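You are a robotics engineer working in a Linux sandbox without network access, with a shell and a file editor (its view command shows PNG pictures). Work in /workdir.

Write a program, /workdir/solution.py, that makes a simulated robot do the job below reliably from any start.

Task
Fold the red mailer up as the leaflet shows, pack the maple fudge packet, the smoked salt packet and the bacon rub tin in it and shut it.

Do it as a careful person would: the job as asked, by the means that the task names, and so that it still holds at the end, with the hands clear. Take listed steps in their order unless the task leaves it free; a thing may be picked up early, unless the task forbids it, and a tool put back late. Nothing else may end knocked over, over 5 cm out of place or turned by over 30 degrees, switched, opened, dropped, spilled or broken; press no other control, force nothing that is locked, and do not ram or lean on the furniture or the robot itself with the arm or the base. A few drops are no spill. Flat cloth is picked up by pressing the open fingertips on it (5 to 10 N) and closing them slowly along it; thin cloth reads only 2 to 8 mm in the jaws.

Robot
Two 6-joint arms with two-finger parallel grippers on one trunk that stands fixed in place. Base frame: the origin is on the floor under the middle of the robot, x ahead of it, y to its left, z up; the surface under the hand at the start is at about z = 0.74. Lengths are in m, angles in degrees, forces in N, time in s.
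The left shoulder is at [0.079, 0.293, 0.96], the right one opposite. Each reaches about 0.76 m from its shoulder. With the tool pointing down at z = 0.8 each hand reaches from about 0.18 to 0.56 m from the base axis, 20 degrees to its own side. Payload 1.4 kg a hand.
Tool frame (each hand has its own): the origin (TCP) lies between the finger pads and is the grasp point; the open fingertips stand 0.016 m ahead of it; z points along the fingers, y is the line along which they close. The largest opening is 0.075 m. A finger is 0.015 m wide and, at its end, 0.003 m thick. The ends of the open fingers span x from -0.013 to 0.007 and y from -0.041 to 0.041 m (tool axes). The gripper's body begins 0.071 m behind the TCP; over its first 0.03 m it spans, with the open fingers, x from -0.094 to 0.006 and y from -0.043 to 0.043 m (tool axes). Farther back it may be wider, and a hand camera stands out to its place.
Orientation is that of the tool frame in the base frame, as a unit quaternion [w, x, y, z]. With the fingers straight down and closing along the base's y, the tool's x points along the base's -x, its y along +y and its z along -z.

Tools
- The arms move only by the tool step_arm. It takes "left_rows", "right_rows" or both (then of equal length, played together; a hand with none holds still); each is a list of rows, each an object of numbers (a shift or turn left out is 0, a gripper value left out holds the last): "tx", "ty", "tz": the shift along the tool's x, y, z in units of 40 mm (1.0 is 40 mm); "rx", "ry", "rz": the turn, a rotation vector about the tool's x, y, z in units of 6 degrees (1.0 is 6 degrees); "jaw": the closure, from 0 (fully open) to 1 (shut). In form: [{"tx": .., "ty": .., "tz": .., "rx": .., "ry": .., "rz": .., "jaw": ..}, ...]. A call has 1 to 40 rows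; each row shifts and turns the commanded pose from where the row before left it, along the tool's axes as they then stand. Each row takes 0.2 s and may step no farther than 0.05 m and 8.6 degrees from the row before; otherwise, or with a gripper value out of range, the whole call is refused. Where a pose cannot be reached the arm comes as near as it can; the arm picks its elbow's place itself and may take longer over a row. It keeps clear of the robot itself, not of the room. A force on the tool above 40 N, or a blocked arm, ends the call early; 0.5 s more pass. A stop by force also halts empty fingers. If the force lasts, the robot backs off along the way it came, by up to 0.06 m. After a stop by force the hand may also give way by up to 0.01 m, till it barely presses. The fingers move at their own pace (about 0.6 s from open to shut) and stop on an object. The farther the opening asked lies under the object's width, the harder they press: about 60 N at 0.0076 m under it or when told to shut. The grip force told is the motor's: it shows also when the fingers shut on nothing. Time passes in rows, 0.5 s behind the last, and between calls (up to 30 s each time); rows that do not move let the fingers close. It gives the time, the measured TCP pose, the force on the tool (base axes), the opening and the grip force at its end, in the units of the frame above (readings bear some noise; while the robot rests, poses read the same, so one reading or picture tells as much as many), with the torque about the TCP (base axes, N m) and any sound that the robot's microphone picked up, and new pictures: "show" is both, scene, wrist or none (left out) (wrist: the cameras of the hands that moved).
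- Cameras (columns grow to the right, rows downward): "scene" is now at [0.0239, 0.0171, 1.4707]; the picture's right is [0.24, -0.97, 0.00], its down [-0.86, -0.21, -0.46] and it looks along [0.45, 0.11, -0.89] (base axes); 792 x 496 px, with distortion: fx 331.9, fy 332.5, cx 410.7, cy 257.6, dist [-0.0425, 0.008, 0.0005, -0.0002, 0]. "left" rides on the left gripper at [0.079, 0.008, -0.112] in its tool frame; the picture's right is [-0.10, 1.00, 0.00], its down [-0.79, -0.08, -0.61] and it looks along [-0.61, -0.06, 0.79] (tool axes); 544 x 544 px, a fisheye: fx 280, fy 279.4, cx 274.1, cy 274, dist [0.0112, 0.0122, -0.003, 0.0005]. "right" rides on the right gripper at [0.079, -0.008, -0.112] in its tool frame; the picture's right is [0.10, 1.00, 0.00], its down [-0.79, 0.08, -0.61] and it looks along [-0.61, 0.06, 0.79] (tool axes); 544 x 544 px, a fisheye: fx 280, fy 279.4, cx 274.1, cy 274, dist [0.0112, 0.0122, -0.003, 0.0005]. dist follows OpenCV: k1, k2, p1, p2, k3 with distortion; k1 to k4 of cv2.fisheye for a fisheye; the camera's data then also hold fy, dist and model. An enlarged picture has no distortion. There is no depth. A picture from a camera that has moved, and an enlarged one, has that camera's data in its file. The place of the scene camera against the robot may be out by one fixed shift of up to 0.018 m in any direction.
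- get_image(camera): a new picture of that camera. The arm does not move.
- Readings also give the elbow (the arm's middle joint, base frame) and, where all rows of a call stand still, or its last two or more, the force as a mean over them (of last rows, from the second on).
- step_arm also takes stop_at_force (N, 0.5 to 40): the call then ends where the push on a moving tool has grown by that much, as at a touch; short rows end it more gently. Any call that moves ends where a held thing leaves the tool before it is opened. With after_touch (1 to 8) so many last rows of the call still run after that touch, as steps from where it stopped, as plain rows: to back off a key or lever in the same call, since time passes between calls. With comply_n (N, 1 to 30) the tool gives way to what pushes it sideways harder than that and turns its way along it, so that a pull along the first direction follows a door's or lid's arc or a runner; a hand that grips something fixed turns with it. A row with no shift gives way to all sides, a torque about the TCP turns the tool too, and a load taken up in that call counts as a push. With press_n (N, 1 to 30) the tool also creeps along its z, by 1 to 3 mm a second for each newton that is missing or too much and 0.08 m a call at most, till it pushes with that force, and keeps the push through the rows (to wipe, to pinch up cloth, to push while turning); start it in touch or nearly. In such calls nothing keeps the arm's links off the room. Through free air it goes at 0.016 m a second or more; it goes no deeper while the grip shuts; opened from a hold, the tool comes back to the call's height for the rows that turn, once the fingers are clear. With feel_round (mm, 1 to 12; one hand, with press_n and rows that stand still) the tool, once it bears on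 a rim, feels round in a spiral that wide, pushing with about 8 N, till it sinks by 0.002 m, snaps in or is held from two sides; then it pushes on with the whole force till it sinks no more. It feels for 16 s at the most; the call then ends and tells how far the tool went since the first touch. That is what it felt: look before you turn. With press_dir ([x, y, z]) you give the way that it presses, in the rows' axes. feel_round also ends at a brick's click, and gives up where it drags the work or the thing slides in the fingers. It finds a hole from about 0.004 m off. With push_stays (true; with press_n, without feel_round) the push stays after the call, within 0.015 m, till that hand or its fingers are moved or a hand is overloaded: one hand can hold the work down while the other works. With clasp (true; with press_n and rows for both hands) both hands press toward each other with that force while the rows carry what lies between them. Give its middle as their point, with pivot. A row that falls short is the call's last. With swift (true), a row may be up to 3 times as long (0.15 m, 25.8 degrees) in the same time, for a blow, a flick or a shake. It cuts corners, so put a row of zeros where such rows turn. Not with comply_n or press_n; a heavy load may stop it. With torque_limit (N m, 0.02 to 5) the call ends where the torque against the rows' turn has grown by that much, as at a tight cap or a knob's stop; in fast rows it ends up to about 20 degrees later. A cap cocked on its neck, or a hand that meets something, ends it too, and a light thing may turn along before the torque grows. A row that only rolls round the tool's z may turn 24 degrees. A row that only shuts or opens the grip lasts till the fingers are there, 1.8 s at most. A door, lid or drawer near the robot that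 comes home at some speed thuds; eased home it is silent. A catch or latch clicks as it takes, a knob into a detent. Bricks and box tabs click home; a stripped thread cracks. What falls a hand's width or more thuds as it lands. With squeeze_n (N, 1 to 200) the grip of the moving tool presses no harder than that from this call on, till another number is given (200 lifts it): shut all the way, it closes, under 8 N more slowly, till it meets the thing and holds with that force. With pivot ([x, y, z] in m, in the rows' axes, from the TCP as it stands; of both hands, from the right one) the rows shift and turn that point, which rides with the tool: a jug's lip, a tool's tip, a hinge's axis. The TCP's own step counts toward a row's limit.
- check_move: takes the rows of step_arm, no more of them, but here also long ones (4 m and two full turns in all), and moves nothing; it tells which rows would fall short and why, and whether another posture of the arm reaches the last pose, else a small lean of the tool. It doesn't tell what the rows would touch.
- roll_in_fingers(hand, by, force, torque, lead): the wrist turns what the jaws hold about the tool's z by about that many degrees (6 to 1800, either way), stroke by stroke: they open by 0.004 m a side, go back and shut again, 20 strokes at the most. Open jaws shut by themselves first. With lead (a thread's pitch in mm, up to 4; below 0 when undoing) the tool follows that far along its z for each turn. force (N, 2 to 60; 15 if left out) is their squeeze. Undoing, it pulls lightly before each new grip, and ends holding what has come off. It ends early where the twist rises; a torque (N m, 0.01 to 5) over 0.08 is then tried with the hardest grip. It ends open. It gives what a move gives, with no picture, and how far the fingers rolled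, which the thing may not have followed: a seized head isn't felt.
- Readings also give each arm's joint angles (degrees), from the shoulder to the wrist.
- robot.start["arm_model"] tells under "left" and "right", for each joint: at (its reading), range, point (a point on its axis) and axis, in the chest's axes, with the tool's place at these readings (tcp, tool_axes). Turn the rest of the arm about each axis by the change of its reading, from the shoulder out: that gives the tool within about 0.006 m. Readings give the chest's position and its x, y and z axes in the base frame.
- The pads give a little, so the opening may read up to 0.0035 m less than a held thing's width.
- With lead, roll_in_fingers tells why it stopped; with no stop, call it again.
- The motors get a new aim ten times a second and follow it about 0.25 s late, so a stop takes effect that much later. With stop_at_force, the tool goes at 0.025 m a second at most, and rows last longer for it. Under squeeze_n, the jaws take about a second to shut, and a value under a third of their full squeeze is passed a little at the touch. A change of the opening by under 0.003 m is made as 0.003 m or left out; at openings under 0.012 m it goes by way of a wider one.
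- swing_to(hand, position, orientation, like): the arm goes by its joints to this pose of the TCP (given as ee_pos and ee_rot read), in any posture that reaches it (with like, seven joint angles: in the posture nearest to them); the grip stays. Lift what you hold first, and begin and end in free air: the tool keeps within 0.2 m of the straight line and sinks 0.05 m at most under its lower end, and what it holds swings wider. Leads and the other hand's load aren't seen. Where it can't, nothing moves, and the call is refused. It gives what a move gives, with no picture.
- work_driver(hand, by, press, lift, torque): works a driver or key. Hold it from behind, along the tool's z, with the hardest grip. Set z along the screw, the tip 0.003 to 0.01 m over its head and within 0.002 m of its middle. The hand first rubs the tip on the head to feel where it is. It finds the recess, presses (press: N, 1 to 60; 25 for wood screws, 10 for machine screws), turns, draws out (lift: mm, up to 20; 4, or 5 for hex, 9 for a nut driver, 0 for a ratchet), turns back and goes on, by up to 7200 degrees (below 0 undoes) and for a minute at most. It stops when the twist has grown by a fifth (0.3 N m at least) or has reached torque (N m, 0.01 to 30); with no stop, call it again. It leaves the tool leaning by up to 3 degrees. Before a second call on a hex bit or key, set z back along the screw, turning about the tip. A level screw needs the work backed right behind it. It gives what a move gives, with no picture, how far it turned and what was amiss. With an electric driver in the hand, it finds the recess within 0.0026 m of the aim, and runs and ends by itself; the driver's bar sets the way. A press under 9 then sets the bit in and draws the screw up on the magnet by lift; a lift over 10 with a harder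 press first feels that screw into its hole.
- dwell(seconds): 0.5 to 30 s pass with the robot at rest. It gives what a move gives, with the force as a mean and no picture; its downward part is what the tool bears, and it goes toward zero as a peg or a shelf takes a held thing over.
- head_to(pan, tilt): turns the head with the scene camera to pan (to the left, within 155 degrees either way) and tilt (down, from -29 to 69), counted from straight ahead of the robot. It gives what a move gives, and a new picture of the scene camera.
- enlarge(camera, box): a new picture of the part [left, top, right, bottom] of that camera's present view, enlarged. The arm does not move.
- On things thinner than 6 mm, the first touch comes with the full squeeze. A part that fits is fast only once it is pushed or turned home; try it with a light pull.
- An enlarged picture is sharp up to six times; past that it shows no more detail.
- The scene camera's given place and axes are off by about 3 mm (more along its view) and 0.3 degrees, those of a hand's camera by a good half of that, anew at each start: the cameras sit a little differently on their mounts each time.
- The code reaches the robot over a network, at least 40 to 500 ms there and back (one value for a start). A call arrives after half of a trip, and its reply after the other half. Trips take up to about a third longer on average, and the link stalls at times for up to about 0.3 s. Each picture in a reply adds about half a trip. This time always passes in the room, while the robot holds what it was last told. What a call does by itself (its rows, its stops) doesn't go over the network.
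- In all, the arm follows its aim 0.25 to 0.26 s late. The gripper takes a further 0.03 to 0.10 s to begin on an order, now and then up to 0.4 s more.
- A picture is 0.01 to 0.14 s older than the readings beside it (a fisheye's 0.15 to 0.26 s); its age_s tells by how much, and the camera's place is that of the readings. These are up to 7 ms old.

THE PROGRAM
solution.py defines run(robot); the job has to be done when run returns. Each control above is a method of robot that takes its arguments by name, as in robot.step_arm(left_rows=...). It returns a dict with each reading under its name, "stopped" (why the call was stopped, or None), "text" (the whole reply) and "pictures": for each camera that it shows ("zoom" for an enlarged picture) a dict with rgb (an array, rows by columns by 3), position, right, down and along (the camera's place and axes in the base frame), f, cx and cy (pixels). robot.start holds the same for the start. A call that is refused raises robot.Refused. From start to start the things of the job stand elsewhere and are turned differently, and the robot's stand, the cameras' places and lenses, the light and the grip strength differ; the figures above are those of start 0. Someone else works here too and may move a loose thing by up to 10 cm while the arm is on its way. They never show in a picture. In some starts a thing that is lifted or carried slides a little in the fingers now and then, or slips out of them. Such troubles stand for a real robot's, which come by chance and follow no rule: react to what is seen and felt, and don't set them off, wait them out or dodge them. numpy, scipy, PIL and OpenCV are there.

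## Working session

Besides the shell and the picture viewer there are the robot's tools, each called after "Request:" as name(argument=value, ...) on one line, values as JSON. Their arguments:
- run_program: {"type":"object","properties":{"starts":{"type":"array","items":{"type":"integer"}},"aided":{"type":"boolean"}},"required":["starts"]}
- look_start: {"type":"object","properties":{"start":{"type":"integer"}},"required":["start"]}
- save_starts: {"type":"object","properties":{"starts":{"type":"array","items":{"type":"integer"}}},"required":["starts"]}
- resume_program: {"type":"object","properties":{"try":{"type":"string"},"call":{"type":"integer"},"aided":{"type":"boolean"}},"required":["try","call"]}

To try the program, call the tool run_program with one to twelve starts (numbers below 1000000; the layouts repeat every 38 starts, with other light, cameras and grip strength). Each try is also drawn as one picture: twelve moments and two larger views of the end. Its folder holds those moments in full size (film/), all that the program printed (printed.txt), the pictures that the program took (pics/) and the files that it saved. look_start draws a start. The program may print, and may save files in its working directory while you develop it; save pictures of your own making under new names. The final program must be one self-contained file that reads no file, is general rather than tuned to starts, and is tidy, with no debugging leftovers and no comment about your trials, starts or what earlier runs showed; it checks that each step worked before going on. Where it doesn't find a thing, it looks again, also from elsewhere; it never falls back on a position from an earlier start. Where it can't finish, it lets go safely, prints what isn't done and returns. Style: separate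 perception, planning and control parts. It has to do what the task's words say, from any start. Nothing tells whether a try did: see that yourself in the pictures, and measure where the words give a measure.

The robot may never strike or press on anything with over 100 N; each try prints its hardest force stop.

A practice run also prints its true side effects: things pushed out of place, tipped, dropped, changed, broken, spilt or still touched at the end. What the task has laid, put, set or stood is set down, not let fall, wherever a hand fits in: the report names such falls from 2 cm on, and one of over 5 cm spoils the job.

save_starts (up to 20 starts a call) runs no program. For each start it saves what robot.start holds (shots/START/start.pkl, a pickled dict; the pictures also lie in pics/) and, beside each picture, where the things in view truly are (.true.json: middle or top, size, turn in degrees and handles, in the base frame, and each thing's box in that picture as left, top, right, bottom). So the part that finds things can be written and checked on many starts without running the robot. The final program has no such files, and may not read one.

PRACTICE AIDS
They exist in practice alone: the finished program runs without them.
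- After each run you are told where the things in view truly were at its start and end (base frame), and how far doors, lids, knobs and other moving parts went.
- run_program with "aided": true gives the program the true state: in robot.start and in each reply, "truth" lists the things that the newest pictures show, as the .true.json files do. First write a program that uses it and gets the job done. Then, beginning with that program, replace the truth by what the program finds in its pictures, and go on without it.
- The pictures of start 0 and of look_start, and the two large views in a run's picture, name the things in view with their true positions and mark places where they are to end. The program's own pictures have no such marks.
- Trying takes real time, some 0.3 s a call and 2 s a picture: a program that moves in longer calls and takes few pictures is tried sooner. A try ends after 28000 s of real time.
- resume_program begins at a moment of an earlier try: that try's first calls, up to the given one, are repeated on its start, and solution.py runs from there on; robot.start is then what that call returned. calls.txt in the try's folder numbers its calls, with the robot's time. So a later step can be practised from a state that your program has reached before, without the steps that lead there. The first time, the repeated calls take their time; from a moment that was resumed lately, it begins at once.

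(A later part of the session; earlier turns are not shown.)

```bash
cd /workdir/dev; cat src/50_job.py
```

```text
class Hands:
    """Moves the hands in the mailer's frame, and holds the mailer with one of them."""

    def __init__(self, robot):
        self.body = Body(robot)
        self.sight = Sight(robot, self.body.arms)
        self.tracker = self.sight.tracker

    def arm(self, side):
        return self.body.arms[SIDE_NAME[side]]

    def _in_world(self, paths):
        return {SIDE_NAME[side]: [way.seen_from(self.tracker.place) for way in ways] for side, ways in paths.items()}

    def move(self, side, ways, **pace):
        self.body.move(self._in_world({side: ways}), **pace)

    def nudge(self, side, way, **pace):
        """Move fingers that close on card which gives way; the robot may take that for a lost hold."""
        for _ in range(4):
            try:
                return self.move(side, [way], **pace)
            except Lost:
                pass
        raise Failure("the card does not follow the fingers")

    def travel(self, paths):
        self.body.travel(self._in_world(paths))

    def goal(self, side):
        """Where a hand was sent last."""
        return Way(self.tracker.place.inverse() @ self.arm(side).goal)

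    def look(self, side, shift=2.0, swing=1.0):
        self.sight.look(SIDE_NAME[side], shift, swing)

    def stand_by(self, *sides):
        """Take hands aside, where they leave the view of the table free."""
        self.body.travel({SIDE_NAME[side]: [Way(Pose((290, -side * 400, 210), turn(Z, -90) @ stance(side, 10, 0, -60)))]
                          for side in sides})

    def come_to(self, side, way):
        """Take a hand to a way in free air, and there correct its place by its own camera."""
        self.travel({side: [way]})
        self.look(side)

    def withdraw(self, side, *shifts, width=None):
        """Ease off and leave along these shifts."""
        here = self.goal(side)
        ways = [slack(here, width=width)] + [slack(here, shift) for shift in np.cumsum(shifts, 0)]
        self.move(side, ways, step=18, rest=0)

    def press(self, side, spot, R, force, width=0, look=True):
        """Hold the flat card down with the fingertips."""
        touch = Way(standing_on(vec(*spot, CARD), R), width=width)
        self.travel({side: [slack(touch, 110 * Z)]})
        self.move(side, [slack(touch, 40 * Z)], step=20, rest=2)
        if look:
            self.look(side)
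        self.move(side, [slack(touch, 8 * Z), touch, Way(touch.pose, -force * Z)], step=8)

    def pinch(self, grip):
        """Take the front wall between the fingers."""
        side = grip.side
        self.come_to(side, grip.pinch(90, width=70, height=95))
        self.move(side, [grip.pinch(90, height=55), grip.pinch(90)], rest=2)
        self.move(side, [grip.pinch(90, width=0)], rest=3)
        if self.arm(side).width < 1:
            raise Failure("the front wall is not between the fingers")

    def let_go(self, grip):
        """Open the fingers on the front wall and lift the hand."""
        self.move(grip.side, [grip.pinch(90), grip.pinch(90, width=60)], rest=1)
        self.withdraw(grip.side, 75 * Z)


class Job:
    MAIN_GRIP = FrontGrip(RIGHT, 32, 32, RIGHT)

    def __init__(self, robot):
        self.robot, self.hands = robot, Hands(robot)
        self.body, self.sight, self.tracker = self.hands.body, self.hands.sight, self.hands.tracker

    def angle(self, crease):
        return self.tracker.angles[crease]

    def survey(self):
        self.robot.head_to(pan=0, tilt=62)
        self.hands.stand_by(LEFT, RIGHT)
        if not self.sight.find_mailer():
            raise Failure("the mailer was not found")

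    def raise_front_wall(self):
        """Work the flat front wall up with one hand, in bites that each take a deeper hold of it."""
        hands, roll, down, forward = self.hands, 28, 23, 7

        def ways_of(grip):
            ways = [grip.pinch(90 + roll, 6, 0, 35), grip.bite(0, OPEN, down, forward, width=OPEN),
                    grip.bite(roll, 66, down, 2, 5.5, 66), grip.pinch(90, 0, OPEN, 90)]
            return [way.seen_from(self.tracker.place) for way in ways]

        grip, ease = easiest(self.body.arms, front_grips(), ways_of)
        side = grip.side
        hands.come_to(side, slack(grip.bite(0), 90 * Z, OPEN))
        for _ in range(6):
            hands.move(side, [slack(grip.bite(0), (25 + self.angle("front wall") / 2) * Z, OPEN)], rest=2)
            hands.look(side)
            first = self.angle("front wall")
            self.note(f"bite {first:.1f}")
            if first > 45:
                hands.withdraw(side, 50 * Z)
                return
            span = 66 * cos(first)
            hands.move(side, [slack(grip.bite(0), 6 * Z), grip.bite(0), grip.bite(0, OPEN, down, 0, -2)], step=8, rest=2)
            hands.move(side, [grip.bite(0, span + 2, down, forward, -1, span - 8)], rest=4, squeeze_n=18)
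            hands.move(side, [grip.bite(angle, span, down, forward * (1 - angle / 40), min(5.5, 2 * angle))
                              for angle in (1, 2, 3.5, 6, 9, 13, 18, 23, roll)])
            climb = grip.climb(first, roll, 14) if first > 5 else []
            if climb:
                hands.move(side, climb, rest=2, squeeze_n=200)
            self.body.wait(3)
            hands.move(side, [slack(way, width=min(way.width + 30, OPEN)) for way in climb[::-2]]
                       + [grip.bite(angle, width=OPEN) for angle in (24, 12, 2)], step=20, rest=0, squeeze_n=200)
            self.tracker.expect_angle("front wall", float(np.interp(first, [0, 10, 21], [10, 25, 62])), 9)
        raise Failure("the front wall could not be raised")

    def shift_mailer(self, goal, last_grip):
        """Slide the mailer by its front wall to a place. It ends held with the last grip."""
        hands = self.hands
        for _ in range(5):
            grip, places = farthest_carry(self.body.arms, route(self.tracker.place, goal), last_grip)
            hands.pinch(grip)
            ways = [slack(grip.pinch(90), 6 * Z).seen_from(place) for place in places]
            self.body.move({SIDE_NAME[grip.side]: ways + [grip.pinch(90).seen_from(places[-1])]}, step=16, swing=4, rest=2)
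            self.tracker.expect_place(places[-1], 6, 3)
            self.note(f"carried {grip.side} {grip.x} {len(places)}")
            if grip is last_grip and norm(places[-1].twist_to(goal)) < 1e-3:
                return
            hands.let_go(grip)
            hands.stand_by(grip.side)
            self.sight.look("scene")
        raise Failure("the mailer could not be brought to its place")

    def crease_front_wall(self):
        """With the front wall in the main grip, bend it well past upright so that it stays up."""
        grip = self.MAIN_GRIP
        self.hands.move(RIGHT, [grip.pinch(angle, 6) for angle in steps(90, 146, 8)], rest=2)
        self.note("overbent")
        self.body.wait(8)
        self.hands.move(RIGHT, [grip.pinch(angle, 3) for angle in (130, 115, 100, 90)], swing=7, rest=2)
        self.tracker.expect_angle("front wall", 90, 3)

    def start_back_wall(self):
        """With the front wall in the main grip, tip the bottom up while the other hand holds the back wall."""
        hands, grip = self.hands, self.MAIN_GRIP
        hands.press(LEFT, (-66, 74), stance(LEFT, 30, 0, 0), 19)

        def tipped(angle, lift):
            way = grip.pinch(90 - angle / 6, -lift)
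            return way.seen_from(Pose.hinged(PANELS["back wall"].hinge, -X, angle))

        hands.move(RIGHT, [tipped(angle, 3) for angle in steps(0, 34, 6)], rest=2)
        self.note("tipped")
        self.body.wait(6)
        hands.move(RIGHT, [tipped(angle, 0) for angle in (24, 12)], rest=0)
        hands.withdraw(LEFT, 50 * Z, 60 * Z - 50 * X)
        hands.let_go(grip)
        self.tracker.expect_angle("back wall", 12, 5)

    def lift_back_wall(self):
        """Wedge a finger under the lid's wing and lift it, while the other hand holds the bottom."""
        hands, last = self.hands, 86
        hands.stand_by(RIGHT)
        hands.press(LEFT, (-45, -4), stance(LEFT, 15, 15, 0), 18, look=False)
        self.sight.look("scene", 12, 4)

        def way(angle):
            R = stance(RIGHT, *between({13: (54, 0, -90), 30: (58, -5, -90), 60: (58, -20, -90)}, angle))
            return push("right lid wing", {"back wall": angle}, (118, 186), R, crease="back wall")

        floor = standing_on(vec(118, 188, 1), way(0).pose.R)
        hands.come_to(RIGHT, Way(floor.shifted(50 * X + 50 * Z), width=0))
        self.note(f"wedge {self.angle('back wall'):.1f}")
        hands.move(RIGHT, [Way(floor.shifted(45 * X + 10 * Z)), Way(floor.shifted(35 * X + 2 * Z)), Way(floor, -2 * X)]
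                   + [way(angle) for angle in steps(16, last, 7)], step=9, rest=2)
        self.note("lifted")
        self.body.wait(6)
        hands.move(RIGHT, [slack(way(angle)) for angle in steps(last, 42, 15)], step=16, rest=0)
        hands.withdraw(RIGHT, 50 * X, 80 * Z + 20 * X)
        hands.withdraw(LEFT, 80 * Z, 40 * Z - 80 * X)
        self.tracker.expect_angle("back wall", 42, 8)
        self.tracker.expect_angle("right lid wing", 10, 6)
        hands.stand_by(RIGHT)
        self.sight.look("scene")

    def crease_back_wall(self):
        """Push the lid over till the back wall is well past upright, while the other hand holds a side."""
        hands, last = self.hands, 156
        hands.press(LEFT, (-200, 10), stance(LEFT, 20, 15, -70), 22)

        def way(angle):
            x, y, *lean = between({70: (64, 250, 55, 0), 86: (45, 245, 45, -10), 100: (25, 206, 35, -15),
                                   118: (25, 172, 25, -15), 130: (25, 135, 20, -12), 140: (25, 108, 20, -10)}, angle)
            name = "tuck flap" if y > 229 else "lid" if y > 119 else "back wall"
            return push(name, {"back wall": angle}, (x, y), stance(RIGHT, *lean, -90), crease="back wall")

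        first = self.angle("back wall")
        begin = slack(way(first), -14 * unit(way(first).force), 0)
        hands.travel({RIGHT: [slack(begin, 50 * X + 10 * Z)]})
        hands.move(RIGHT, [begin] + [way(angle) for angle in steps(first, last, 4)], step=12, rest=2)
        self.note("pushed")
        self.body.wait(8)
        hands.move(RIGHT, [slack(way(angle)) for angle in steps(last, 78, 12)], step=18, rest=0)
        hands.withdraw(RIGHT, 50 * Z + 30 * X)
        hands.withdraw(LEFT, 90 * Z)
        self.tracker.expect_angle("back wall", 86, 8)
        self.tracker.expect_angle("front wall", 84, 8)
        self.tracker.expect_angle("lid", 3, 6)
        for side in (LEFT, RIGHT):
            self.tracker.expect_angle(part(side, "back ear"), -6, 6)

    @staticmethod
    def holder(side):
        """The grip by which the other hand holds the mailer while one side is worked on."""
        return FrontGrip(-side, -side * 50, 32, -side)

    def swing_ear(self, side, wall):
        hands, name = self.hands, part(side, f"{wall} ear")
        flat = wall == "back" and self.angle(name) < 40
        stances, last = EAR_STANCES["back, flat" if flat else wall], 102 if flat else 160

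        def way(angle):
            return ear_way(side, wall, stances, self.tracker.angles, angle)

        def clear_of_ear(angle):
            return slack(way(angle), -12 * unit(way(angle).force), 0)

        aside = side * 45 * X if wall == "back" else side * 15 * X + 50 * Z
        hands.come_to(side, slack(clear_of_ear(self.angle(name)), aside + 30 * Z))
        first = self.angle(name)
        hands.move(side, [slack(clear_of_ear(first), aside), clear_of_ear(first)]
                   + [way(angle) for angle in steps(first, last, 10)], step=10, rest=2)
        self.note(f"{name} pushed from {first:.0f}")
        self.body.wait(3)
        rest = 0.56 * last
        hands.move(side, [slack(way(angle)) for angle in steps(last, rest - 15, 20)], step=16, rest=0)
        hands.withdraw(side, side * 45 * X + 10 * Z, side * 15 * X + 50 * Z)
        self.tracker.expect_angle(name, rest, 8)
        self.tracker.expect_angle("back wall", self.angle("back wall"), 4)
        self.note(f"{name} done")

    def raise_outer_wall(self, side, grip):
        """Tip the mailer so that a finger gets under the side's far end, and lift that upright."""
        hands = self.hands
        floor = Way(standing_on(vec(side * 216, -8, 1.5), outer_wall_way(side, 0).pose.R), width=0)
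        hands.come_to(side, slack(floor, side * 45 * X + 45 * Z))
        hands.move(-side, [grip.pinch(86).seen_from(Pose.hinged(-side * 230 * X, -side * Y, 5))], rest=2)
        self.note("tipped")
        hands.move(side, [slack(floor, side * 42 * X + 10 * Z), slack(floor, side * 28 * X), floor], step=9)
        hands.move(-side, [grip.pinch(86), grip.pinch(86, 15)], step=8)
        self.note("wedged")
        hands.move(side, [outer_wall_way(side, angle) for angle in steps(14, 90, 8)], rest=2)
        self.note("outer up")

    def roll_inner_wall(self, side):
        hands = self.hands
        hands.move(side, [roll_way(side, 90, roll) for roll in steps(0, 100, 10)], step=9)
        for roll in (115, 130, 145, 160, 175):
            hands.nudge(side, roll_way(side, 90, roll))
        self.note("rolled")
        shut = slack(roll_way(side, 90, 180), -side * 6 * X, 0)
        hands.nudge(side, shut, rest=6, squeeze_n=40)
        self.note(f"pinched {hands.arm(side).width:.1f}")
        hands.move(side, [slack(shut, width=40)], rest=2, squeeze_n=200)
        hands.withdraw(side, 85 * Z - 35 * Y)
        for name, angle in (("outer wall", 90), ("wall top", 78), ("inner wall", 101), ("front ear", 90), ("back ear", 90)):
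            self.tracker.expect_angle(part(side, name), angle, 1)

    def seat_tabs(self, side):
        """Press on the wall's top till its tabs click home."""
        hands, before = self.hands, self.body.clicks
        R = stance(side, 0, 27, -90)
        def way(z, width=None, down=0):
            return Way(standing_on(vec(side * 95, -8, z), R), -down * Z, width)
        hands.come_to(side, way(110, 45))
        hands.move(side, [way(70), way(14)], rest=2)
        hands.nudge(side, way(14, 0), rest=6, squeeze_n=40)
        self.note(f"pinched {hands.arm(side).width:.1f}")
        for squeeze in (9, 6, 4):
            hands.nudge(side, way(14, 0), rest=3, squeeze_n=squeeze)
            self.note(f"eased {hands.arm(side).width:.1f} {self.robot.last[SIDE_NAME[side] + '_grip_force']}")
            for down in (10, 18, 26):
                hands.nudge(side, way(10, None, down), rest=2)
                self.note(f"down {down} {self.body.clicks} {hands.arm(side).width:.1f}")
                if self.body.clicks > before:
                    break
            if self.body.clicks > before:
                break
        hands.move(side, [way(12), way(12, 40)], rest=2, squeeze_n=200)
        hands.withdraw(side, 85 * Z - 35 * Y)
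        self.note("off")
        if self.body.clicks == before:
            raise Failure("the tabs did not click home")

    def right_back_wall(self, side):
        """Push the lid's wing from behind till the back wall stands upright."""
        def way(angle):
            return push(part(side, "lid wing"), {**self.tracker.angles, "back wall": angle}, (side * 118, 186),
                        stance(side, 50, 0, -90), crease="back wall", effort=0.2)

        first = self.angle("back wall") - 8
        self.hands.travel({side: [slack(way(first), side * 50 * X, 0)]})
        self.hands.move(side, [way(angle) for angle in steps(first, 96, 6)], rest=3)
        self.note("nudged")
        self.hands.move(side, [slack(way(first + 4))], rest=0)
        self.hands.withdraw(side, side * 60 * X)
        self.note("upright")

    def swing_wing(self, side):
        hands, name, last = self.hands, part(side, "lid wing"), 160

        def way(angle):
            return wing_way(side, self.tracker.angles, angle)

        def clear_of_wing(angle):
            return slack(way(angle), -14 * unit(way(angle).force), 0)

        hands.come_to(side, slack(clear_of_wing(self.angle(name)), side * 45 * X))
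        first = self.angle(name)
        hands.move(side, [clear_of_wing(first)] + [way(angle) for angle in steps(first, 60, 10)], step=10, rest=2)
        self.note("60")
        hands.move(side, [way(angle) for angle in steps(60, 120, 10)], step=10, rest=2)
        self.note("120")
        hands.move(side, [way(angle) for angle in steps(120, last, 10)], step=10, rest=2)
        self.note(f"{name} pushed from {first:.0f}")
        self.body.wait(4)
        rest = 0.58 * last
        hands.move(side, [slack(way(angle)) for angle in steps(last, rest - 15, 20)], step=16, rest=0)
        hands.withdraw(side, side * 45 * X + 20 * Z)
        self.tracker.expect_angle(name, rest, 8)
        self.note(f"{name} done")

    def bend_tuck(self, side):
        hands, last = self.hands, 78

        def way(angle, width=None, back=0.0):
            return tuck_pinch(side, self.tracker.angles, angle, width, back)

        hands.come_to(side, way(0, 50, 70))
        first = self.angle("tuck flap")
        hands.move(side, [way(first, 50, 35), way(first)], rest=2)
        hands.move(side, [way(first, 0)], rest=3)
        self.note(f"tuck pinched {hands.arm(side).width:.1f}")
        torque = X * PANELS["tuck flap"].torque
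        hands.move(side, [Way(way(angle).pose, torque=torque) for angle in steps(first, last, 8)], rest=2)
        self.note("tuck bent")
        self.body.wait(5)
        rest = 0.58 * last
        hands.move(side, [way(angle) for angle in steps(last, rest, 12)] + [way(rest, 40)], rest=1)
        hands.move(side, [way(rest, back=60)], step=16, rest=0)
        self.tracker.expect_angle("tuck flap", rest, 8)
        self.note("tuck done")

    def hold_down(self, side):
        hands = self.hands
        hold = wall_top_way(side, 35, 22, -90, -12, 18, 95)
        hands.come_to(side, slack(hold, 35 * Z + side * 30 * X))
        hands.move(side, [slack(hold, 12 * Z + side * 5 * X), slack(hold), hold], step=8, rest=2)
        self.note("held")

    def shut_lid(self, side):
        hands = self.hands
        rest, lid = self.angle("tuck flap"), self.angle("lid")

        def way(lid, tuck):
            return closing_way(side, self.tracker.angles, lid, tuck, rest)

        def behind(distance, up):
            return slack(way(lid, rest), distance * vec(0, cos(lid + rest), sin(lid + rest)) + up * Z)

        hands.come_to(side, behind(15, 35))
        rest, lid = self.angle("tuck flap"), self.angle("lid")
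        self.note(f"est {lid:.0f} {rest:.0f}")
        hands.move(side, [behind(12, 0), way(lid, rest)], step=10, rest=0)
        table = {0: (lid, rest), 1: (12, rest + 14), 2: (22, 75), 3: (35, 96), 4: (48, 116), 5: (58, 118), 6: (67, 114)}
        for k in range(6):
            hands.move(side, [way(*between(table, at)) for at in np.linspace(k, k + 1, 5)[1:]], step=8, rest=2)
            self.note(f"closing {table[k + 1]} {way(*table[k + 1]).force}")
        hands.nudge(side, lid_way(side, self.tracker.angles, 68), step=5, rest=2)
        self.note("released")
        hands.move(side, [lid_way(side, self.tracker.angles, angle, 1.5) for angle in steps(68, 90, 5)], step=8, rest=2)
        self.note("down")
        hands.move(side, [lid_way(side, self.tracker.angles, 90, 2.5)], step=8, rest=2)
        self.note("pressed")
        self.body.wait(8)
        hands.withdraw(side, 60 * Z)
        self.note("off")
        hands.withdraw(-side, 60 * Z)
        hands.stand_by(LEFT, RIGHT)
        self.body.wait(10)
        self.note("shut?")
```

```bash
cd /workdir/dev; cat src/30_vision.py src/35_sight.py
```

```text
# ==========================================================================================
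# Perception: pictures, and the fit of the mailer's model to them
# ==========================================================================================

RED = 0.23


class Picture:
    """One picture with its lens, and the camera's place as the robot gives it."""

    def __init__(self, camera, data):
        self.camera, self.data = camera, data
        self.given = Pose(world_point(data["position"]), np.stack([data["right"], data["down"], data["along"]], 1))
        self.pose = self.given
        self.focal = vec(data["f"], data.get("fy", data["f"]))
        self.centre = vec(data["cx"], data["cy"])
        self.rgb = cv2.GaussianBlur(data["rgb"].astype(np.float32), (0, 0), 0.8)
        self.size = vec(*self.rgb.shape[1::-1])
        total = self.rgb.sum(2)
        self.redness = (self.rgb[..., 0] - self.rgb[..., 1]) / (total + 15)
        self.shade = np.log(total + 15)

    def project(self, points):
        local = (points - self.pose.p) @ self.pose.R
        radius, depth = np.hypot(local[..., 0], local[..., 1]) + 1e-9, local[..., 2]
        k = self.data.get("dist", np.zeros(4))
        if self.data.get("model") == "fisheye":
            angle = np.arctan2(radius, depth)
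            scale = angle * np.polyval([k[3], k[2], k[1], k[0], 1], angle ** 2) / radius
        else:
            depth = np.maximum(depth, 1.0)
            scale = np.polyval([k[1], k[0], 1], np.minimum(radius / depth, 2) ** 2) / depth
        return local[..., :2] * scale[..., None] * self.focal + self.centre

    def contains(self, pixels, margin=3):
        inside = ((pixels > margin) & (pixels < self.size - 1 - margin)).all(-1)
        if self.data.get("model") == "fisheye":
            inside &= np.linalg.norm(pixels - self.centre, axis=-1) < 1.07 * self.focal[0]
        return inside

    @staticmethod
    def sample(image, pixels):
        pixels = pixels.astype(np.float32)
        return cv2.remap(image, pixels[..., 0], pixels[..., 1], cv2.INTER_LINEAR, borderMode=cv2.BORDER_REPLICATE)


def inside_outline(points, outline):
    """Which of the points lie inside the polygon, going by x and y."""
    a, b = outline, np.roll(outline, -1, 0)
    x, y = points[:, None, 0], points[:, None, 1]
    crossing = a[:, 0] + (y - a[:, 1]) * (b[:, 0] - a[:, 0]) / (b[:, 1] - a[:, 1] + 1e-9)
    return (((a[:, 1] > y) != (b[:, 1] > y)) & (x < crossing)).sum(1) % 2 == 1


def first_hits(eye, rays, places):
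    """How far each ray goes till it meets a panel, and that panel's normal."""
    distance, normal = np.full(len(rays), np.inf), np.zeros_like(rays)
    for name, place in places.items():
        outline = PANELS[name].outline
        origin, local = place.inverse()(eye), rays @ place.R
        reach = (CARD / 2 - origin[2]) / (local[:, 2] + 1e-12)
        points = origin + local * reach[:, None]
        near = (points[:, :2] > outline[:, :2].min(0)) & (points[:, :2] < outline[:, :2].max(0))
        hit = np.flatnonzero(near.all(1) & (reach > 0) & (reach < distance))
        hit = hit[inside_outline(points[hit], outline)]
        distance[hit], normal[hit] = reach[hit], place.R[:, 2]
    return distance, normal


def hidden_by(spheres, eye, points):
    """Which of the points the eye cannot see for the spheres."""
    centres, radii = spheres
    distance = np.linalg.norm(points - eye, axis=1)
    along = (points - eye) / distance[:, None] @ (centres - eye).T
    off = np.sum((centres - eye) ** 2, 1) - along ** 2
    around_eye = np.linalg.norm(centres - eye, axis=1) < radii + 20
    return ((off < radii ** 2) & (along > 0) & (along < distance[:, None]) & ~around_eye).any(1)


def outline_samples(outline, spacing=4.0):
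    """Points along a polygon's sides, clear of its corners, and the outward normals there."""
    points, normals = [], []
    for a, b in zip(outline, np.roll(outline, -1, 0)):
        count = int(norm(b - a) / spacing) - 1
        if count > 0:
            points += list(np.linspace(a, b, count + 2)[1:-1])
            normals += [unit(cross(b - a, Z))] * count
    return np.array(points), np.array(normals)


EDGE_SAMPLES = {name: outline_samples(panel.outline) for name, panel in PANELS.items()}


class Edges:
    """The points on the panels' edges that a picture should show."""

    def __init__(self, picture, places, spheres, names=PANELS):
        eye = picture.pose.p
        points = np.vstack([places[name](EDGE_SAMPLES[name][0]) for name in names])
        outward = np.vstack([EDGE_SAMPLES[name][1] @ places[name].R.T for name in names])
        counts = [len(EDGE_SAMPLES[name][0]) for name in names]
        normal = np.repeat([places[name].R[:, 2] for name in names], counts, 0)
        panel = np.repeat(list(names), counts)

        distance = np.linalg.norm(points - eye, axis=1)
        rays = (points - eye) / distance[:, None]
        away = cross(rays, cross(outward, normal))
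        facing = np.linalg.norm(away, axis=1)
        away *= (np.sign(np.sum(away * outward, 1)) / (facing + 1e-9))[:, None]
        rim = normal * np.sign(np.sum(normal * away, 1))[:, None] * CARD / 2
        beside = points + rim + 2.5 * away - eye
        behind, behind_normal = first_hits(eye, beside / np.linalg.norm(beside, axis=1)[:, None], places)
        on_red = np.isfinite(behind)
        same_face = (np.abs(np.sum(behind_normal * normal, 1)) > 0.8) & (behind < distance + 14)
        seen = (first_hits(eye, rays, places)[0] > distance - 5) & (behind > distance - 12) & ~same_face
        points = points + rim * ~on_red[:, None]
        seen &= (facing > 0.3) & picture.contains(picture.project(points), 6) & ~hidden_by(spheres, eye, points)

        self.points, self.on_red, self.panel = points[seen], on_red[seen], panel[seen]
        self.pixels = picture.project(self.points)
        slopes = np.stack([picture.project(self.points + 0.05 * axis) - self.pixels for axis in (X, Y, Z)], 2) / 0.05
        along = np.einsum("nij,nj->ni", slopes, cross(outward, normal)[seen])
        across = along[:, ::-1] * [1, -1] / (np.linalg.norm(along, axis=1)[:, None] + 1e-12)
        self.across = across * np.sign(np.einsum("ni,nij,nj->n", across, slopes, away[seen]))[:, None]
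        self.gradient = np.einsum("ni,nij->nj", self.across, slopes)
        self.scale = np.linalg.norm(self.gradient, axis=1)

    def responses(self, picture, reach):
        """How well an edge of the expected kind shows at offsets across each point's edge."""
        offsets = np.arange(-reach - 3, reach + 3.1, 0.5)
        pixels = self.pixels[:, None] + offsets[:, None] * self.across[:, None]
        redness, shade = picture.sample(picture.redness, pixels), picture.sample(picture.shade, pixels)
        inner, outer = redness[:, :-12] > RED, redness[:, 12:] > RED
        rim = (redness[:, 4:-8] - redness[:, 8:-4]) * (inner & ~outer) / 0.15
        step = np.abs(shade[:, 4:-8] - shade[:, 8:-4]) * (inner & outer) / 0.15
        response = np.where(self.on_red[:, None], step, rim) * picture.contains(pixels[:, 6:-6])
        return offsets[6:-6], response

    def find(self, picture, reach):
        """For each point the offset of the best edge within its reach, and whether there is one."""
        offsets, response = self.responses(picture, int(reach.max()) + 1)
        peak = np.zeros_like(response, bool)
        peak[:, 1:-1] = (response[:, 1:-1] >= response[:, :-2]) & (response[:, 1:-1] > response[:, 2:])
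        nearness = np.exp(-0.5 * (offsets / reach[:, None]) ** 2) * (np.abs(offsets) <= reach[:, None])
        score = np.sqrt(np.clip(response, 0, 2)) * nearness * (peak & (response > 0.35))
        rows, best = np.arange(len(score)), np.clip(score.argmax(1), 1, len(offsets) - 2)
        before, at, after = (response[rows, best + i] for i in (-1, 0, 1))
        fraction = np.clip(0.5 * (before - after) / np.minimum(before - 2 * at + after, -1e-6), -1, 1)
        return offsets[best] + 0.5 * fraction, score.max(1) > 0


class Tracker:
    """One estimate of the mailer's place and creases and of the errors of cameras and arms.

    The state holds, in millimetres and radians: the mailer's x, y and yaw; its crease angles;
    the scene camera's error; for each arm the offsets of its joints, of its stand and of its
    camera; and the play in the joints of the arm that took the newest picture.
    """

    PLACE, SCENE, PLAY = slice(0, 3), slice(19, 25), slice(61, 67)
    CREASE = {name: 3 + i for i, name in enumerate(CREASES)}
    JOINTS = {"left": slice(25, 31), "right": slice(43, 49)}
    STAND = {"left": slice(31, 37), "right": slice(49, 55)}
    MOUNT = {"left": slice(37, 43), "right": slice(55, 61)}
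    PLAY_SPREAD = np.radians(0.12)
    STAND_PIVOT = vec(400, 0, 0)
    ENOUGH = 0.55

    def __init__(self, arms):
        self.arms = arms
        arm = np.r_[[np.radians(1.8)] * 6, [1.5] * 3, [0.004] * 3, [1.2] * 3, [0.003] * 3]
        spread = np.r_[100, 100, 1, [0.01] * len(CREASES), [9] * 3, [0.006] * 3, arm, arm, [self.PLAY_SPREAD] * 6]
        self.state, self.cover = np.zeros(len(spread)), np.diag(spread ** 2)

    @property
    def place(self):
        x, y, yaw = self.state[self.PLACE]
        return Pose.flat(x, y, np.degrees(yaw))

    @property
    def angles(self):
        return {name: float(np.degrees(self.state[i])) for name, i in self.CREASE.items()}

    def spread(self, crease):
        return float(np.degrees(np.sqrt(self.cover[self.CREASE[crease], self.CREASE[crease]])))

    def panel_places(self, angles=None):
        place = self.place
        return {name: place @ motion for name, motion in fold(angles or self.angles).items()}

    def spheres(self):
        centres, radii = zip(*(arm.spheres() for arm in self.arms.values()))
        return np.vstack(centres), np.concatenate(radii)

    def _forget(self, index, value, spread):
        self.cover[index, :] = self.cover[:, index] = 0
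        self.state[index], self.cover[index, index] = value, spread ** 2

    def expect_place(self, place, shift, swing):
        for i, (value, spread) in enumerate(zip((*place.p[:2], np.radians(place.yaw)),
                                                (shift, shift, np.radians(swing)))):
            self._forget(i, value, spread)

    def expect_angle(self, crease, angle, spread):
        self._forget(self.CREASE[crease], np.radians(angle), np.radians(spread))

    def loosen(self, shift=2.0, swing=1.0, bend=1.0):
        """Allow for small motions since the last picture."""
        self.cover[:19, :19] += np.diag(np.r_[shift, shift, np.radians(swing), [np.radians(bend)] * 16] ** 2)

    def place_camera(self, picture):
        """Set the picture's camera, and the arms, to where the estimate has them."""
        for hand, arm in self.arms.items():
            arm.joint_offsets = self.state[self.JOINTS[hand]].copy()
            arm.stand = Pose(self.STAND_PIVOT).nudged(self.state[self.STAND[hand]]) @ Pose(-self.STAND_PIVOT)
        if picture.camera == "scene":
            picture.pose = picture.given.nudged(self.state[self.SCENE])
        else:
            arm = self.arms[picture.camera]
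            mount = arm.reading.inverse() @ picture.given @ Pose().nudged(self.state[self.MOUNT[arm.name]])
            picture.pose = arm.forward(arm.q + self.state[self.PLAY])[0] @ mount

    def _jacobian(self, picture, edges, places):
        """How each edge point's offset in the picture changes with the state."""
        g, points = edges.gradient, edges.points
        H = np.zeros((len(points), len(self.state)))

        def about(pivot):
            return cross(points - pivot, g)

        H[:, :2], H[:, 2] = g[:, :2], about(self.place.p)[:, 2]
        carried = {name: edges.panel == name for name in PANELS}
        for name in CREASES[::-1]:
            panel, place = PANELS[name], places[name]
            H[:, self.CREASE[name]] = about(place(panel.hinge)) @ (place.R @ panel.axis) * carried[name]
            carried[panel.parent] = carried[panel.parent] | carried[name]
        if picture.camera == "scene":
            H[:, self.SCENE] = -np.c_[g, about(picture.pose.p)]
            return H
        hand, arm = picture.camera, self.arms[picture.camera]
        _, pivots, axes = arm.chain.links(arm.q + arm.joint_offsets)
        H[:, self.JOINTS[hand]] = H[:, self.PLAY] = -np.stack([about(p) @ a for p, a in zip(pivots, axes)], 1)
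        H[:, self.STAND[hand]] = -np.c_[g, about(self.STAND_PIVOT)]
        H[:, self.MOUNT[hand]] = -np.c_[g @ picture.pose.R, about(picture.pose.p) @ picture.pose.R]
        return H

    def fit(self, picture):
        """Fit the estimate to a picture. Gives the share of the expected edges that it shows.

        The estimate stays as it was where too few of them are found.
        """
        for index in range(self.PLAY.start, self.PLAY.stop):
            self._forget(index, 0.0, self.PLAY_SPREAD)
        prior, information = self.state.copy(), np.linalg.inv(self.cover)
        spheres, share = self.spheres(), 0.0
        for trust in (2.5, 1.6, 1.0, 0.5, 0.25, 0.1, 0.0):
            self.place_camera(picture)
            places = self.panel_places()
            edges = Edges(picture, places, spheres)
            if len(edges.points) < 40:
                share = 0.0
                break
            H = self._jacobian(picture, edges, places)
            noise = np.hypot(0.5, np.where(edges.on_red, 1.2, 0.4) * edges.scale)
            reach = np.clip(trust * np.sqrt(np.sum(H @ self.cover * H, 1)) + 2.5 * noise, 2, 50)
            offsets, found = edges.find(picture, reach)
            step = np.zeros(len(prior))
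            for width in (1.0, 0.7, 0.5, 0.35, 0.3):
                misfit = (offsets - H @ step) / np.maximum(width * reach, noise)
                weight = found / (1 + misfit ** 2) ** 2 / (3 * noise) ** 2
                posterior = information + (H.T * weight) @ H
                step = np.linalg.solve(posterior, H.T @ (weight * offsets) + information @ (prior - self.state))
            self.state = self.state + step
            share = float(np.mean((found & (np.abs(offsets - H @ step) < 2 * noise))[~edges.on_red]))
        if share > self.ENOUGH:
            self.cover = np.linalg.inv(posterior)
        else:
            self.state = prior
        self.state[self.PLAY] = 0
        self.place_camera(picture)
        return share


class TopView:
    """A grid on the table's plane; its rows run along x and its columns along y."""

    CELL = 4.0
    ORIGIN = vec(-100, -800)
    SHAPE = (290, 400)

    @classmethod
    def points(cls, height=0.0):
        rows, columns = np.indices(cls.SHAPE)
        return np.dstack([cls.ORIGIN[0] + cls.CELL * rows, cls.ORIGIN[1] + cls.CELL * columns,
                          np.full(cls.SHAPE, height)])

    @classmethod
    def mask(cls, polygons):
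        mask = np.zeros(cls.SHAPE, np.uint8)
        for polygon in polygons:
            corners = (polygon[:, :2] - cls.ORIGIN) / cls.CELL
            cv2.fillPoly(mask, [np.round(corners[:, ::-1] * 16).astype(np.int32)], 1, shift=4)
        return mask

    @classmethod
    def seen(cls, picture, spheres, height=0.0):
        """Which cells the picture shows, clear of the arms."""
        points = cls.points(height)
        hidden = hidden_by(spheres, picture.pose.p, points[::2, ::2].reshape(-1, 3))
        hidden = hidden.reshape(cls.SHAPE[0] // 2, -1).repeat(2, 0).repeat(2, 1)
        return picture.contains(picture.project(points)) & ~hidden


def disc(radius):
    return cv2.getStructuringElement(cv2.MORPH_ELLIPSE, (2 * radius + 1, 2 * radius + 1))


def match_mailer(picture, spheres, angles, around, swings):
    """Where the mailer's outline, turned by one of the swings, best fits the red in a picture."""
    eye = picture.pose.p
    red = picture.sample(picture.redness, picture.project(TopView.points())) > RED
    evidence = (np.where(red, 1, -1) * TopView.seen(picture, spheres)).astype(np.float32)
    outlines = [motion(PANELS[name].outline) for name, motion in fold(angles).items()]
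    best = (-1.0, around)
    for swing in swings:
        place = Pose.flat(*around.p[:2], around.yaw + swing)
        corners = [place(outline) for outline in outlines]
        inside = TopView.mask([eye + (c - eye) * (eye[2] / (eye[2] - c[:, 2:])) for c in corners])
        inside = cv2.morphologyEx(inside, cv2.MORPH_CLOSE, disc(1))
        fringe = cv2.dilate(inside, disc(5))
        left, top, width, height = cv2.boundingRect(fringe)
        template = (2.0 * inside - fringe)[top:top + height, left:left + width].astype(np.float32)
        scores = cv2.matchTemplate(evidence, template, cv2.TM_CCORR) / fringe.sum()
        _, score, _, (column, row) = cv2.minMaxLoc(scores)
        if score > best[0]:
            best = (score, place.shifted(TopView.CELL * vec(row - top, column - left, 0)))
    return best


class Sight:
    """Takes the pictures and keeps the estimate of the mailer up to date."""

    def __init__(self, robot, arms):
        self.robot, self.tracker = robot, Tracker(arms)
        self.overview = None

    def picture(self, camera):
        picture = Picture(camera, self.robot.get_image(camera=camera)["pictures"][camera])
        self.tracker.place_camera(picture)
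        if camera == "scene":
            self.overview = picture
        return picture

    def close_up(self, points, margin=10):
        """An enlarged picture of the scene around these points."""
        self.tracker.place_camera(self.overview)
        pixels, size = self.overview.project(points), self.overview.size
        low, high = pixels.min(0) - margin, pixels.max(0) + margin
        half = size / 2 * np.clip(((high - low) / size).max(), 1 / 6, 1)
        middle = np.clip((low + high) / 2, half, size - half)
        box = [int(v) for v in (*(middle - half), *(middle + half))]
        picture = Picture("scene", self.robot.enlarge(camera="scene", box=box)["pictures"]["zoom"])
        self.tracker.place_camera(picture)
        return picture

    def mailer_picture(self):
        places = self.tracker.panel_places()
        return self.close_up(np.vstack([place(PANELS[name].outline) for name, place in places.items()]))

    def find_mailer(self):
        """Search the whole table for the mailer as it is folded now."""
        picture, tracker = self.picture("scene"), self.tracker
        spheres, place = tracker.spheres(), Pose.flat(400, 0, 0)
        for swings in (np.arange(0, 360, 6), np.arange(-6, 7, 2), np.arange(-2, 3)):
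            score, place = match_mailer(picture, spheres, tracker.angles, place, swings)
        if score < 0.3:
            return False
        tracker.expect_place(place, 10, 3)
        return tracker.fit(picture) > Tracker.ENOUGH and tracker.fit(self.mailer_picture()) > Tracker.ENOUGH

    def look(self, camera, shift=2.0, swing=1.0):
        """Refine the estimate with one picture; search anew if the mailer is not where it was."""
        self.tracker.loosen(shift, swing)
        picture = self.mailer_picture() if camera == "scene" else self.picture(camera)
        if self.tracker.fit(picture) > Tracker.ENOUGH:
            return True
        return self.find_mailer() and (camera == "scene" or self.tracker.fit(picture) > Tracker.ENOUGH)
```

```bash
cd /workdir/dev; cat devtail.py stages.py build.sh lg.sh; cat base.py; cat k9.py k10.py
```

```text
# ---------------------------------------------------------------- development harness
import os, sys, pickle, time, re, traceback
np.set_printoptions(precision=1, suppress=True, linewidth=200)
def variant(): return int(re.search(r'start(\d+)', os.path.basename(os.getcwd())).group(1)) // 38
def abbr(n): return ''.join(w[0] for w in n.split())
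class Proxy:
    def __init__(s, robot):
        s._r, s.start, s.Refused, s.calls, s.truth, s.clock = robot, robot.start, robot.Refused, 0, {}, 0
        s._see(robot.start)
    def _see(s, r):
        s.clock = r.get('clock', s.clock)
        s.fresh = set()
        if 'left_width' in r: s.last = r
        for t in r.get('truth', []): s.truth[t['name'].replace('red mailer ', '')] = t; s.fresh.add(t['name'].replace('red mailer ', ''))
    def __getattr__(s, n):
        f = getattr(s._r, n)
        def g(**kw):
            s.calls += 1; r = f(**kw); s._see(r)
            for l in r['text'].split('\n'):
                if re.search('sound|heard|leant|click|thud', l): print('   TEXT', s.calls, l[:200])
            if r.get('stopped'): print('   STOPPED', s.calls, r['stopped'][:90], r['left_contact_force'], r['right_contact_force'])
            if n in ('get_image', 'enlarge') and JOB:
                J = JOB[0]
                pickle.dump(dict(camera=kw['camera'], data=list(r['pictures'].values())[0], state=state_of(J), truth=dict(s.truth)), open(f'p{s.calls:03d}.pkl', 'wb'))
            return r
        return g
JOB = []; MISSED = {}
def state_of(J):
    o = dict(state=J.tracker.state.copy(), cover=J.tracker.cover.copy(), arms={}, calls=J.robot.calls, extra=getattr(J, 'memory', {}))
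    for h, a in J.body.arms.items():
        o['arms'][h] = {k: ((v.p, v.R) if isinstance(v, Pose) else v) for k, v in vars(a).items() if k != 'chain'}
    return o
def set_state(J, o):
    J.tracker.state, J.tracker.cover, J.robot.calls, J.memory = o['state'], o['cover'], o['calls'], o['extra']
    for h, a in J.body.arms.items():
        for k, v in o['arms'][h].items(): setattr(a, k, Pose(*v) if isinstance(v, tuple) else v)
def true_angles(J): return {n: t['now'] for n, t in J.robot.truth.items() if n in PANELS and 'now' in t}
def note(J, tag):
    if J.robot.truth and J.sight.overview:
        J.sight.mailer_picture()
        if J.tracker.angles['right inner wall'] > 50:
            fresh = J.robot.fresh; J.sight.close_up(J.tracker.place(np.array([[-70, -40, 90], [70, 30, 150.]]))); J.robot.fresh |= fresh
    m = J.robot.truth.get('red mailer', {}); P = J.tracker.place; s = ''
    for h, a in J.body.arms.items():
        e = P.R.T @ (a.pose.p - a.goal.p)
        if norm(e) > 2.5: s += f' {h[0]}err{e.round()}'
    print(f'[{J.robot.calls} {J.robot.clock:.0f}s] {tag}:', ' '.join(f'{abbr(n)}={v:.0f}' + '?' * (n not in J.robot.fresh) for n, v in sorted(true_angles(J).items(), key=lambda t: CREASES.index(t[0])) if abs(v) > 1.5),
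          '| true', [round(1000 * v) for v in m.get('centre', [])], m.get('yaw'), m.get('tilt'), 'est', P.p[:2].round(), round(P.yaw, 1), s)
Job.note = note
def cheat(J):
    for n, v in true_angles(J).items():
        if abs(v - J.angle(n)) > 1.5: J.tracker.expect_angle(n, v, 1.0)
_fit = Tracker.fit
def fit(s, p):
    t = time.process_time(); r = _fit(s, p)
    if r < .7: print('   fit', JOB[0].robot.calls, p.camera, round(r, 2))
    return r
Tracker.fit = fit
_solve = Arm.solve
def solve(s, pose, q=None):
    q, m = _solve(s, pose, q)
    if m > 3 and sys._getframe(1).f_code.co_name.startswith('rows') and MISSED.get(JOB[0].robot.calls, 0) + 10 < m + 9:
        MISSED[JOB[0].robot.calls] = m + 10; print('   MISS', s.name, round(m), pose.p.round(), np.degrees(q).round())
    return q, m
Arm.solve = solve
def checkpoint(J, name):
    pickle.dump(dict(state_of(J), start={k: v for k, v in J.first.items() if k != 'pictures'}, overview=J.sight.overview.data, truth=J.robot.truth), open(f'c_{name}.pkl', 'wb'))
    print('=== checkpoint', name, 'call', J.robot.calls)
def run(robot):
    sys.stdout = open('log.txt', 'w', buffering=1)
    robot = Proxy(robot); stages = list(STAGES)
    if RESUME:
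        o = pickle.load(open(f'/workdir/runs/{RESUME[0]}/c_{RESUME[1]}.pkl', 'rb')); robot.start = o['start']; robot.truth = o['truth']
    J = Job(robot); J.first = robot.start; JOB.append(J)
    if RESUME:
        set_state(J, o); J.sight.overview = Picture('scene', o['overview'])
        stages = stages[[f.__name__ for f in stages].index(RESUME[1]) + 1:]
    try:
        for f in stages:
            f(J); checkpoint(J, f.__name__)
            if f.__name__ == STOP: break
    except Exception: traceback.print_exc(file=sys.stdout)
    note(J, 'end')
def s_raise(J): J.survey(); J.raise_front_wall()
def s_front(J):
    J.shift_mailer(Pose.flat(400,0,-112),J.MAIN_GRIP); J.crease_front_wall()
def s_start(J): J.start_back_wall(); J.note('started')
def s_lift(J): J.lift_back_wall(); J.note('lift done')
def s_back(J):
    J.crease_back_wall(); J.hands.stand_by(LEFT,RIGHT); J.sight.look('scene'); J.note(f"done {J.angle('front wall'):.0f} {J.angle('back wall'):.0f}")
def s_square(J):
    cheat(J); J.shift_mailer(Pose.flat(410,0,-90),J.holder(RIGHT)); J.hands.move(LEFT,[J.holder(RIGHT).pinch(88,10)],rest=2); J.note('held')
def s_ears_r(J):
    [J.swing_ear(RIGHT,w) for w in ('back','back','front')]; J.hands.stand_by(RIGHT); J.hands.let_go(J.holder(RIGHT)); J.hands.stand_by(LEFT); J.sight.look('scene'); J.note(est(J))
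def s_ears_l(J):
    cheat(J); g=J.holder(LEFT); J.hands.pinch(g); J.hands.move(RIGHT,[g.pinch(88,10)],rest=2)
    [J.swing_ear(LEFT,w) for w in ('back','back','front')]; J.hands.stand_by(LEFT); J.sight.look('scene'); J.note(est(J))
def est(J): return 'EST '+' '.join(f'{abbr(n)}={v:.0f}' for n,v in J.tracker.angles.items() if abs(v)>2)
def s_outer_l(J): cheat(J); J.right_back_wall(LEFT); cheat(J); J.raise_outer_wall(LEFT,FrontGrip(RIGHT,50,32,RIGHT))
def s_roll_l(J): J.roll_inner_wall(LEFT); J.hands.stand_by(LEFT); J.note('away')
def s_seat(J): J.seat_tabs(LEFT); J.hands.stand_by(LEFT)
def s_side_r(J):
    h=J.hands; cheat(J); h.let_go(J.holder(LEFT)); h.stand_by(RIGHT); J.sight.look('scene'); g=J.holder(RIGHT); h.pinch(g)
    J.raise_outer_wall(RIGHT,g); J.roll_inner_wall(RIGHT); J.seat_tabs(RIGHT); h.let_go(g); h.stand_by(LEFT,RIGHT); J.sight.look('scene'); J.note(est(J))
def s_seat_r(J): cheat(J); J.seat_tabs(RIGHT)
def s_wing_r(J):
    h=J.hands; cheat(J); g=J.holder(RIGHT); h.pinch(g); h.move(LEFT,[g.pinch(89,15)],rest=2); J.swing_wing(RIGHT); h.stand_by(RIGHT); h.let_go(g); h.stand_by(LEFT); J.sight.look('scene'); J.note(est(J))
def s_wing_l(J):
    h=J.hands; cheat(J); g=J.holder(LEFT); h.pinch(g); h.move(RIGHT,[g.pinch(89,15)],rest=2); J.swing_wing(LEFT); h.stand_by(LEFT); J.sight.look('scene'); J.note(est(J))
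def s_tuck(J):
    h=J.hands; cheat(J); J.bend_tuck(LEFT); h.stand_by(LEFT); h.let_go(J.holder(LEFT)); h.stand_by(RIGHT); J.sight.look('scene'); J.note(est(J))
def s_close(J): cheat(J); J.hold_down(LEFT); J.shut_lid(RIGHT)
STAGES=[s_raise,s_front,s_start,s_lift,s_back,s_square,s_ears_r,s_ears_l,s_outer_l,s_roll_l,s_seat,s_side_r,s_seat_r,s_wing_r,s_wing_l,s_tuck,s_close]
#!/bin/bash
# build.sh [RUN STAGE|- ] [STOP] : development build
cd /workdir/dev
{ cat src/*.py; cat devtail.py ${STAGEFILE:-stages.py}
if [ -n "$1" ] && [ "$1" != - ]; then echo "RESUME=('$1','$2')"; grep "checkpoint $2 " ../runs/$1/log.txt >&2; else echo RESUME=None; fi; echo "STOP='$3'"; } > ../solution.py
python -m py_compile ../solution.py
#!/bin/bash
# lg.sh [N]: logs of the last N runs, ears and outer walls left out
cd /workdir; for d in $(ls -d runs/* | tail -${1:-1}); do echo "#### $d"; cat $d/log.txt | sed -E "${2:-s/ (l|r)(fe|be|ow|wt|iw)=[0-9]+\??//g}" | grep -v '^    \|~~~' ; done; date
import pickle,glob
for _f in ('00_head','10_model','20_control'): exec(open(f'/workdir/dev/src/{_f}.py').read())
exec(open('/workdir/dev/geom.py').read())
np.set_printoptions(precision=1,suppress=True,linewidth=200)
START=pickle.load(open('/workdir/shots/17/start.pkl','rb'));ARMS={h:Arm(h,START) for h in HANDS}
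def pointing(lx,ly,cam):
    z=unit([np.tan(np.radians(lx)),np.tan(np.radians(ly)),-1]);x=vec(cos(cam),sin(cam),0);x=unit(x-Z*(x@z)/z[2]);return np.stack([x,cross(z,x),z],1)
def ev(title,xc,angles,yc=0,yaw=-90,pic=None,**hands):
    box=Pose.flat(xc,yc,yaw);qs={};ws={};s=title+': '
    for h,(p,R,w) in hands.items():
        qs[h],m=ARMS[h].solve(box@Pose(p,R));ws[h]=w;s+=f'{h[0]} {np.degrees(qs[h]).round().astype(int)}'+(f' MISS {m:.0f} ' if m>1 else ' ')
    o=clear(ARMS,qs,ws,box,angles);print(s,' '.join(f'{k}={v:.0f}' for k,v in o.items() if v<(100 if k=='hands' else 12)))
    if pic is not None: pic.append(draw(ARMS,qs,ws,box,angles,title))
def save(pic,cols=2):
    while len(pic)%cols: pic.append(pic[0]*0)
    cv2.imwrite('/workdir/view/a.png',np.vstack([np.hstack(pic[i:i+cols]) for i in range(0,len(pic),cols)]))
for _f in sorted(glob.glob('/workdir/dev/src/3*.py')): exec(open(_f).read())
import json
def truth_of(n):
    o={}
    for f in glob.glob(f'/workdir/shots/{n}/pics/*.true.json'):
        j=json.load(open(f))
        for t in (j if isinstance(j,list) else j['things']): o[t['name']]=t
    return o
def overlay(tr,pic):
    e=Edges(pic,tr.panel_places(),tr.spheres());o=pic.data['rgb'][...,::-1].copy()
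    if len(e.points):
        off,f=e.find(pic,np.full(len(e.points),3.))
        for p,g,r in zip(e.pixels,f,e.on_red): cv2.circle(o,tuple(p.round().astype(int).tolist()),1,((255,255,0) if r else (0,255,0)) if g else (255,0,0),-1)
    return o

exec(open('/workdir/dev/src/40_paths.py').read())
def E2(title,angles,xcs=(335,400),pic=None,yc=0,dyaw=0,tilt=None,lim=14,**ways):
    """ways: left=Way,right=Way in the box frame"""
    s=title+':'
    for xc in xcs:
        box=Pose.flat(xc,yc,-90+dyaw);qs={};ws={};s+=f'  [{xc}]'
        for h,w in ways.items():
            w=w.seen_from(box);qs[h]=ARMS[h].solve(w.pose)[0];ws[h]=w.width or 0;w.width=ws[h];s+=f' {h[0]}{ARMS[h].ease([w],-99):.0f}'
        b=box if tilt is None else box@tilt
        o=clear(ARMS,qs,ws,b,angles,tipfree=12);s+=' '+' '.join(f'{k}={v:.0f}' for k,v in o.items() if v<(40 if k in('hands','arms') else lim) and 'lim' not in k)
    print(s)
    if pic is not None: pic.append(draw(ARMS,qs,ws,b,angles,title))
import itertools
def S2(title,options,cases,hand,xcs=(335,410),dyaw=0,touch=(),top=5,yc=0):
    """cases(*option) -> list of (angles, Way, other Way or None); maximise the least margin"""
    res=[];oth='left' if hand=='right' else 'right'
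    for opt in itertools.product(*options):
        worst=(99,'');cut=res[top-1][0] if len(res)>=top else -99
        for xc in xcs:
            box=Pose.flat(xc,yc,-90+dyaw)
            for i,(A,w,o) in enumerate(cases(*opt)):
                w=w.seen_from(box);w.width=w.width or 0;worst=min(worst,(ARMS[hand].ease([w],-99),f'{i}ease'))
                if worst[0]<cut: break
                qs={hand:ARMS[hand].solve(w.pose)[0]};ws={hand:w.width}
                if o: qs[oth]=ARMS[oth].solve(box@o.pose)[0];ws[oth]=o.width or 0
                for k,v in clear(ARMS,qs,ws,box,A,tipfree=16).items():
                    if k=='hands': v=(v-8)*.8
                    elif k=='arms': v=v*.8+5
                    elif k[0]!=hand[0] or 'lim' in k: continue
                    elif k[2:] in touch: v=v*4+20
                    worst=min(worst,(v,f'{i}{k}'))
                if worst[0]<cut: break
            if worst[0]<cut: break
        res.append((worst[0],opt,worst[1]));res.sort(key=lambda t:-t[0])
    print(title,' | '.join(f'{s} {v:.0f} {k}' for v,s,k in res[:top]),flush=True)
exec(open('/workdir/dev/base.py').read())
BOX={'front wall':89,'back wall':88,'lid':3,**{part(s,n):a for s in(-1,1) for n,a in(('front ear',90),('back ear',90),('outer wall',90),('wall top',84),('inner wall',96))}}
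def tuck_pinch(side,A,lam,flip,x=62,t=30,w=2):
    z=-vec(side*sin(lam),cos(lam),0);y=flip*Z
    return Way(fold(A)['tuck flap']@Pose(vec(side*x,229.3+t,CARD/2),np.stack([cross(y,z),y,z],1)),width=w)
def top(side,inw,fw,cam,y=0): return Way(standing_on(vec(side*94,y,66),stance(side,inw,fw,cam)),-22*Z,0)
if __name__=='__main__':
  import sys
  hold=FrontGrip(LEFT,-50,32,LEFT).pinch(88,10,2)
  for wing in (3,95):
    for flip in(1,-1):
      def cases(lam,x):
        o=[]
        for a in (0,35,70,105):
            A={**BOX,'tuck flap':a,'left lid wing':wing,'right lid wing':wing}
            o.append((A,tuck_pinch(RIGHT,A,lam,flip,x),hold))
        o.append((dict(A,**{'tuck flap':0}),slack(o[0][1],-50*o[0][1].pose.R[:,2],40),hold))
        return o
      S2(f'wing {wing} flip {flip}',[(30,40,50,60,70,80),(62,)],cases,'right',xcs=(405,),touch=('tf',),top=6)
  S2('top',[(0,5),(0,10,20,30),(-30,0,30)],lambda *o:[(BOX,top(RIGHT,*o),None)],'right',xcs=(405,),touch=('rwt','riw','row'),top=8)
__name__='x';exec(open('/workdir/dev/k9.py').read())
import sys
def AA(l,t): return {**BOX,'lid':l,'tuck flap':t,'left lid wing':95,'right lid wing':95}
hold=top(LEFT,35,15,-90,-10)
if sys.argv[1]=='h':
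  for cam in (-90,-45,0,180):
    S2(f'holder {cam}',[(15,25,35,45),(0,12,25),(cam,)],lambda *o:[(AA(*a),top(LEFT,*o,-10),None) for a in((3,45),(30,100),(50,115),(70,115),(90,90))],'left',xcs=(405,),touch=('lwt','liw','low','lfe','lbe'),top=5)
else:
  for angs in (((3,45),(10,75)),((30,100),),((52,115),),((68,115),)):
    def cases(lx,ly,cam): return [(AA(*a),push('tuck flap',AA(*a),(-20,229.3+33),stance(RIGHT,lx,ly,cam)),hold) for a in angs]
    S2(f'{angs}',[(0,20,40),(0,15,30,45),(-90,-45,0,45)],cases,'right',xcs=(405,),touch=('tf',),top=7)
```

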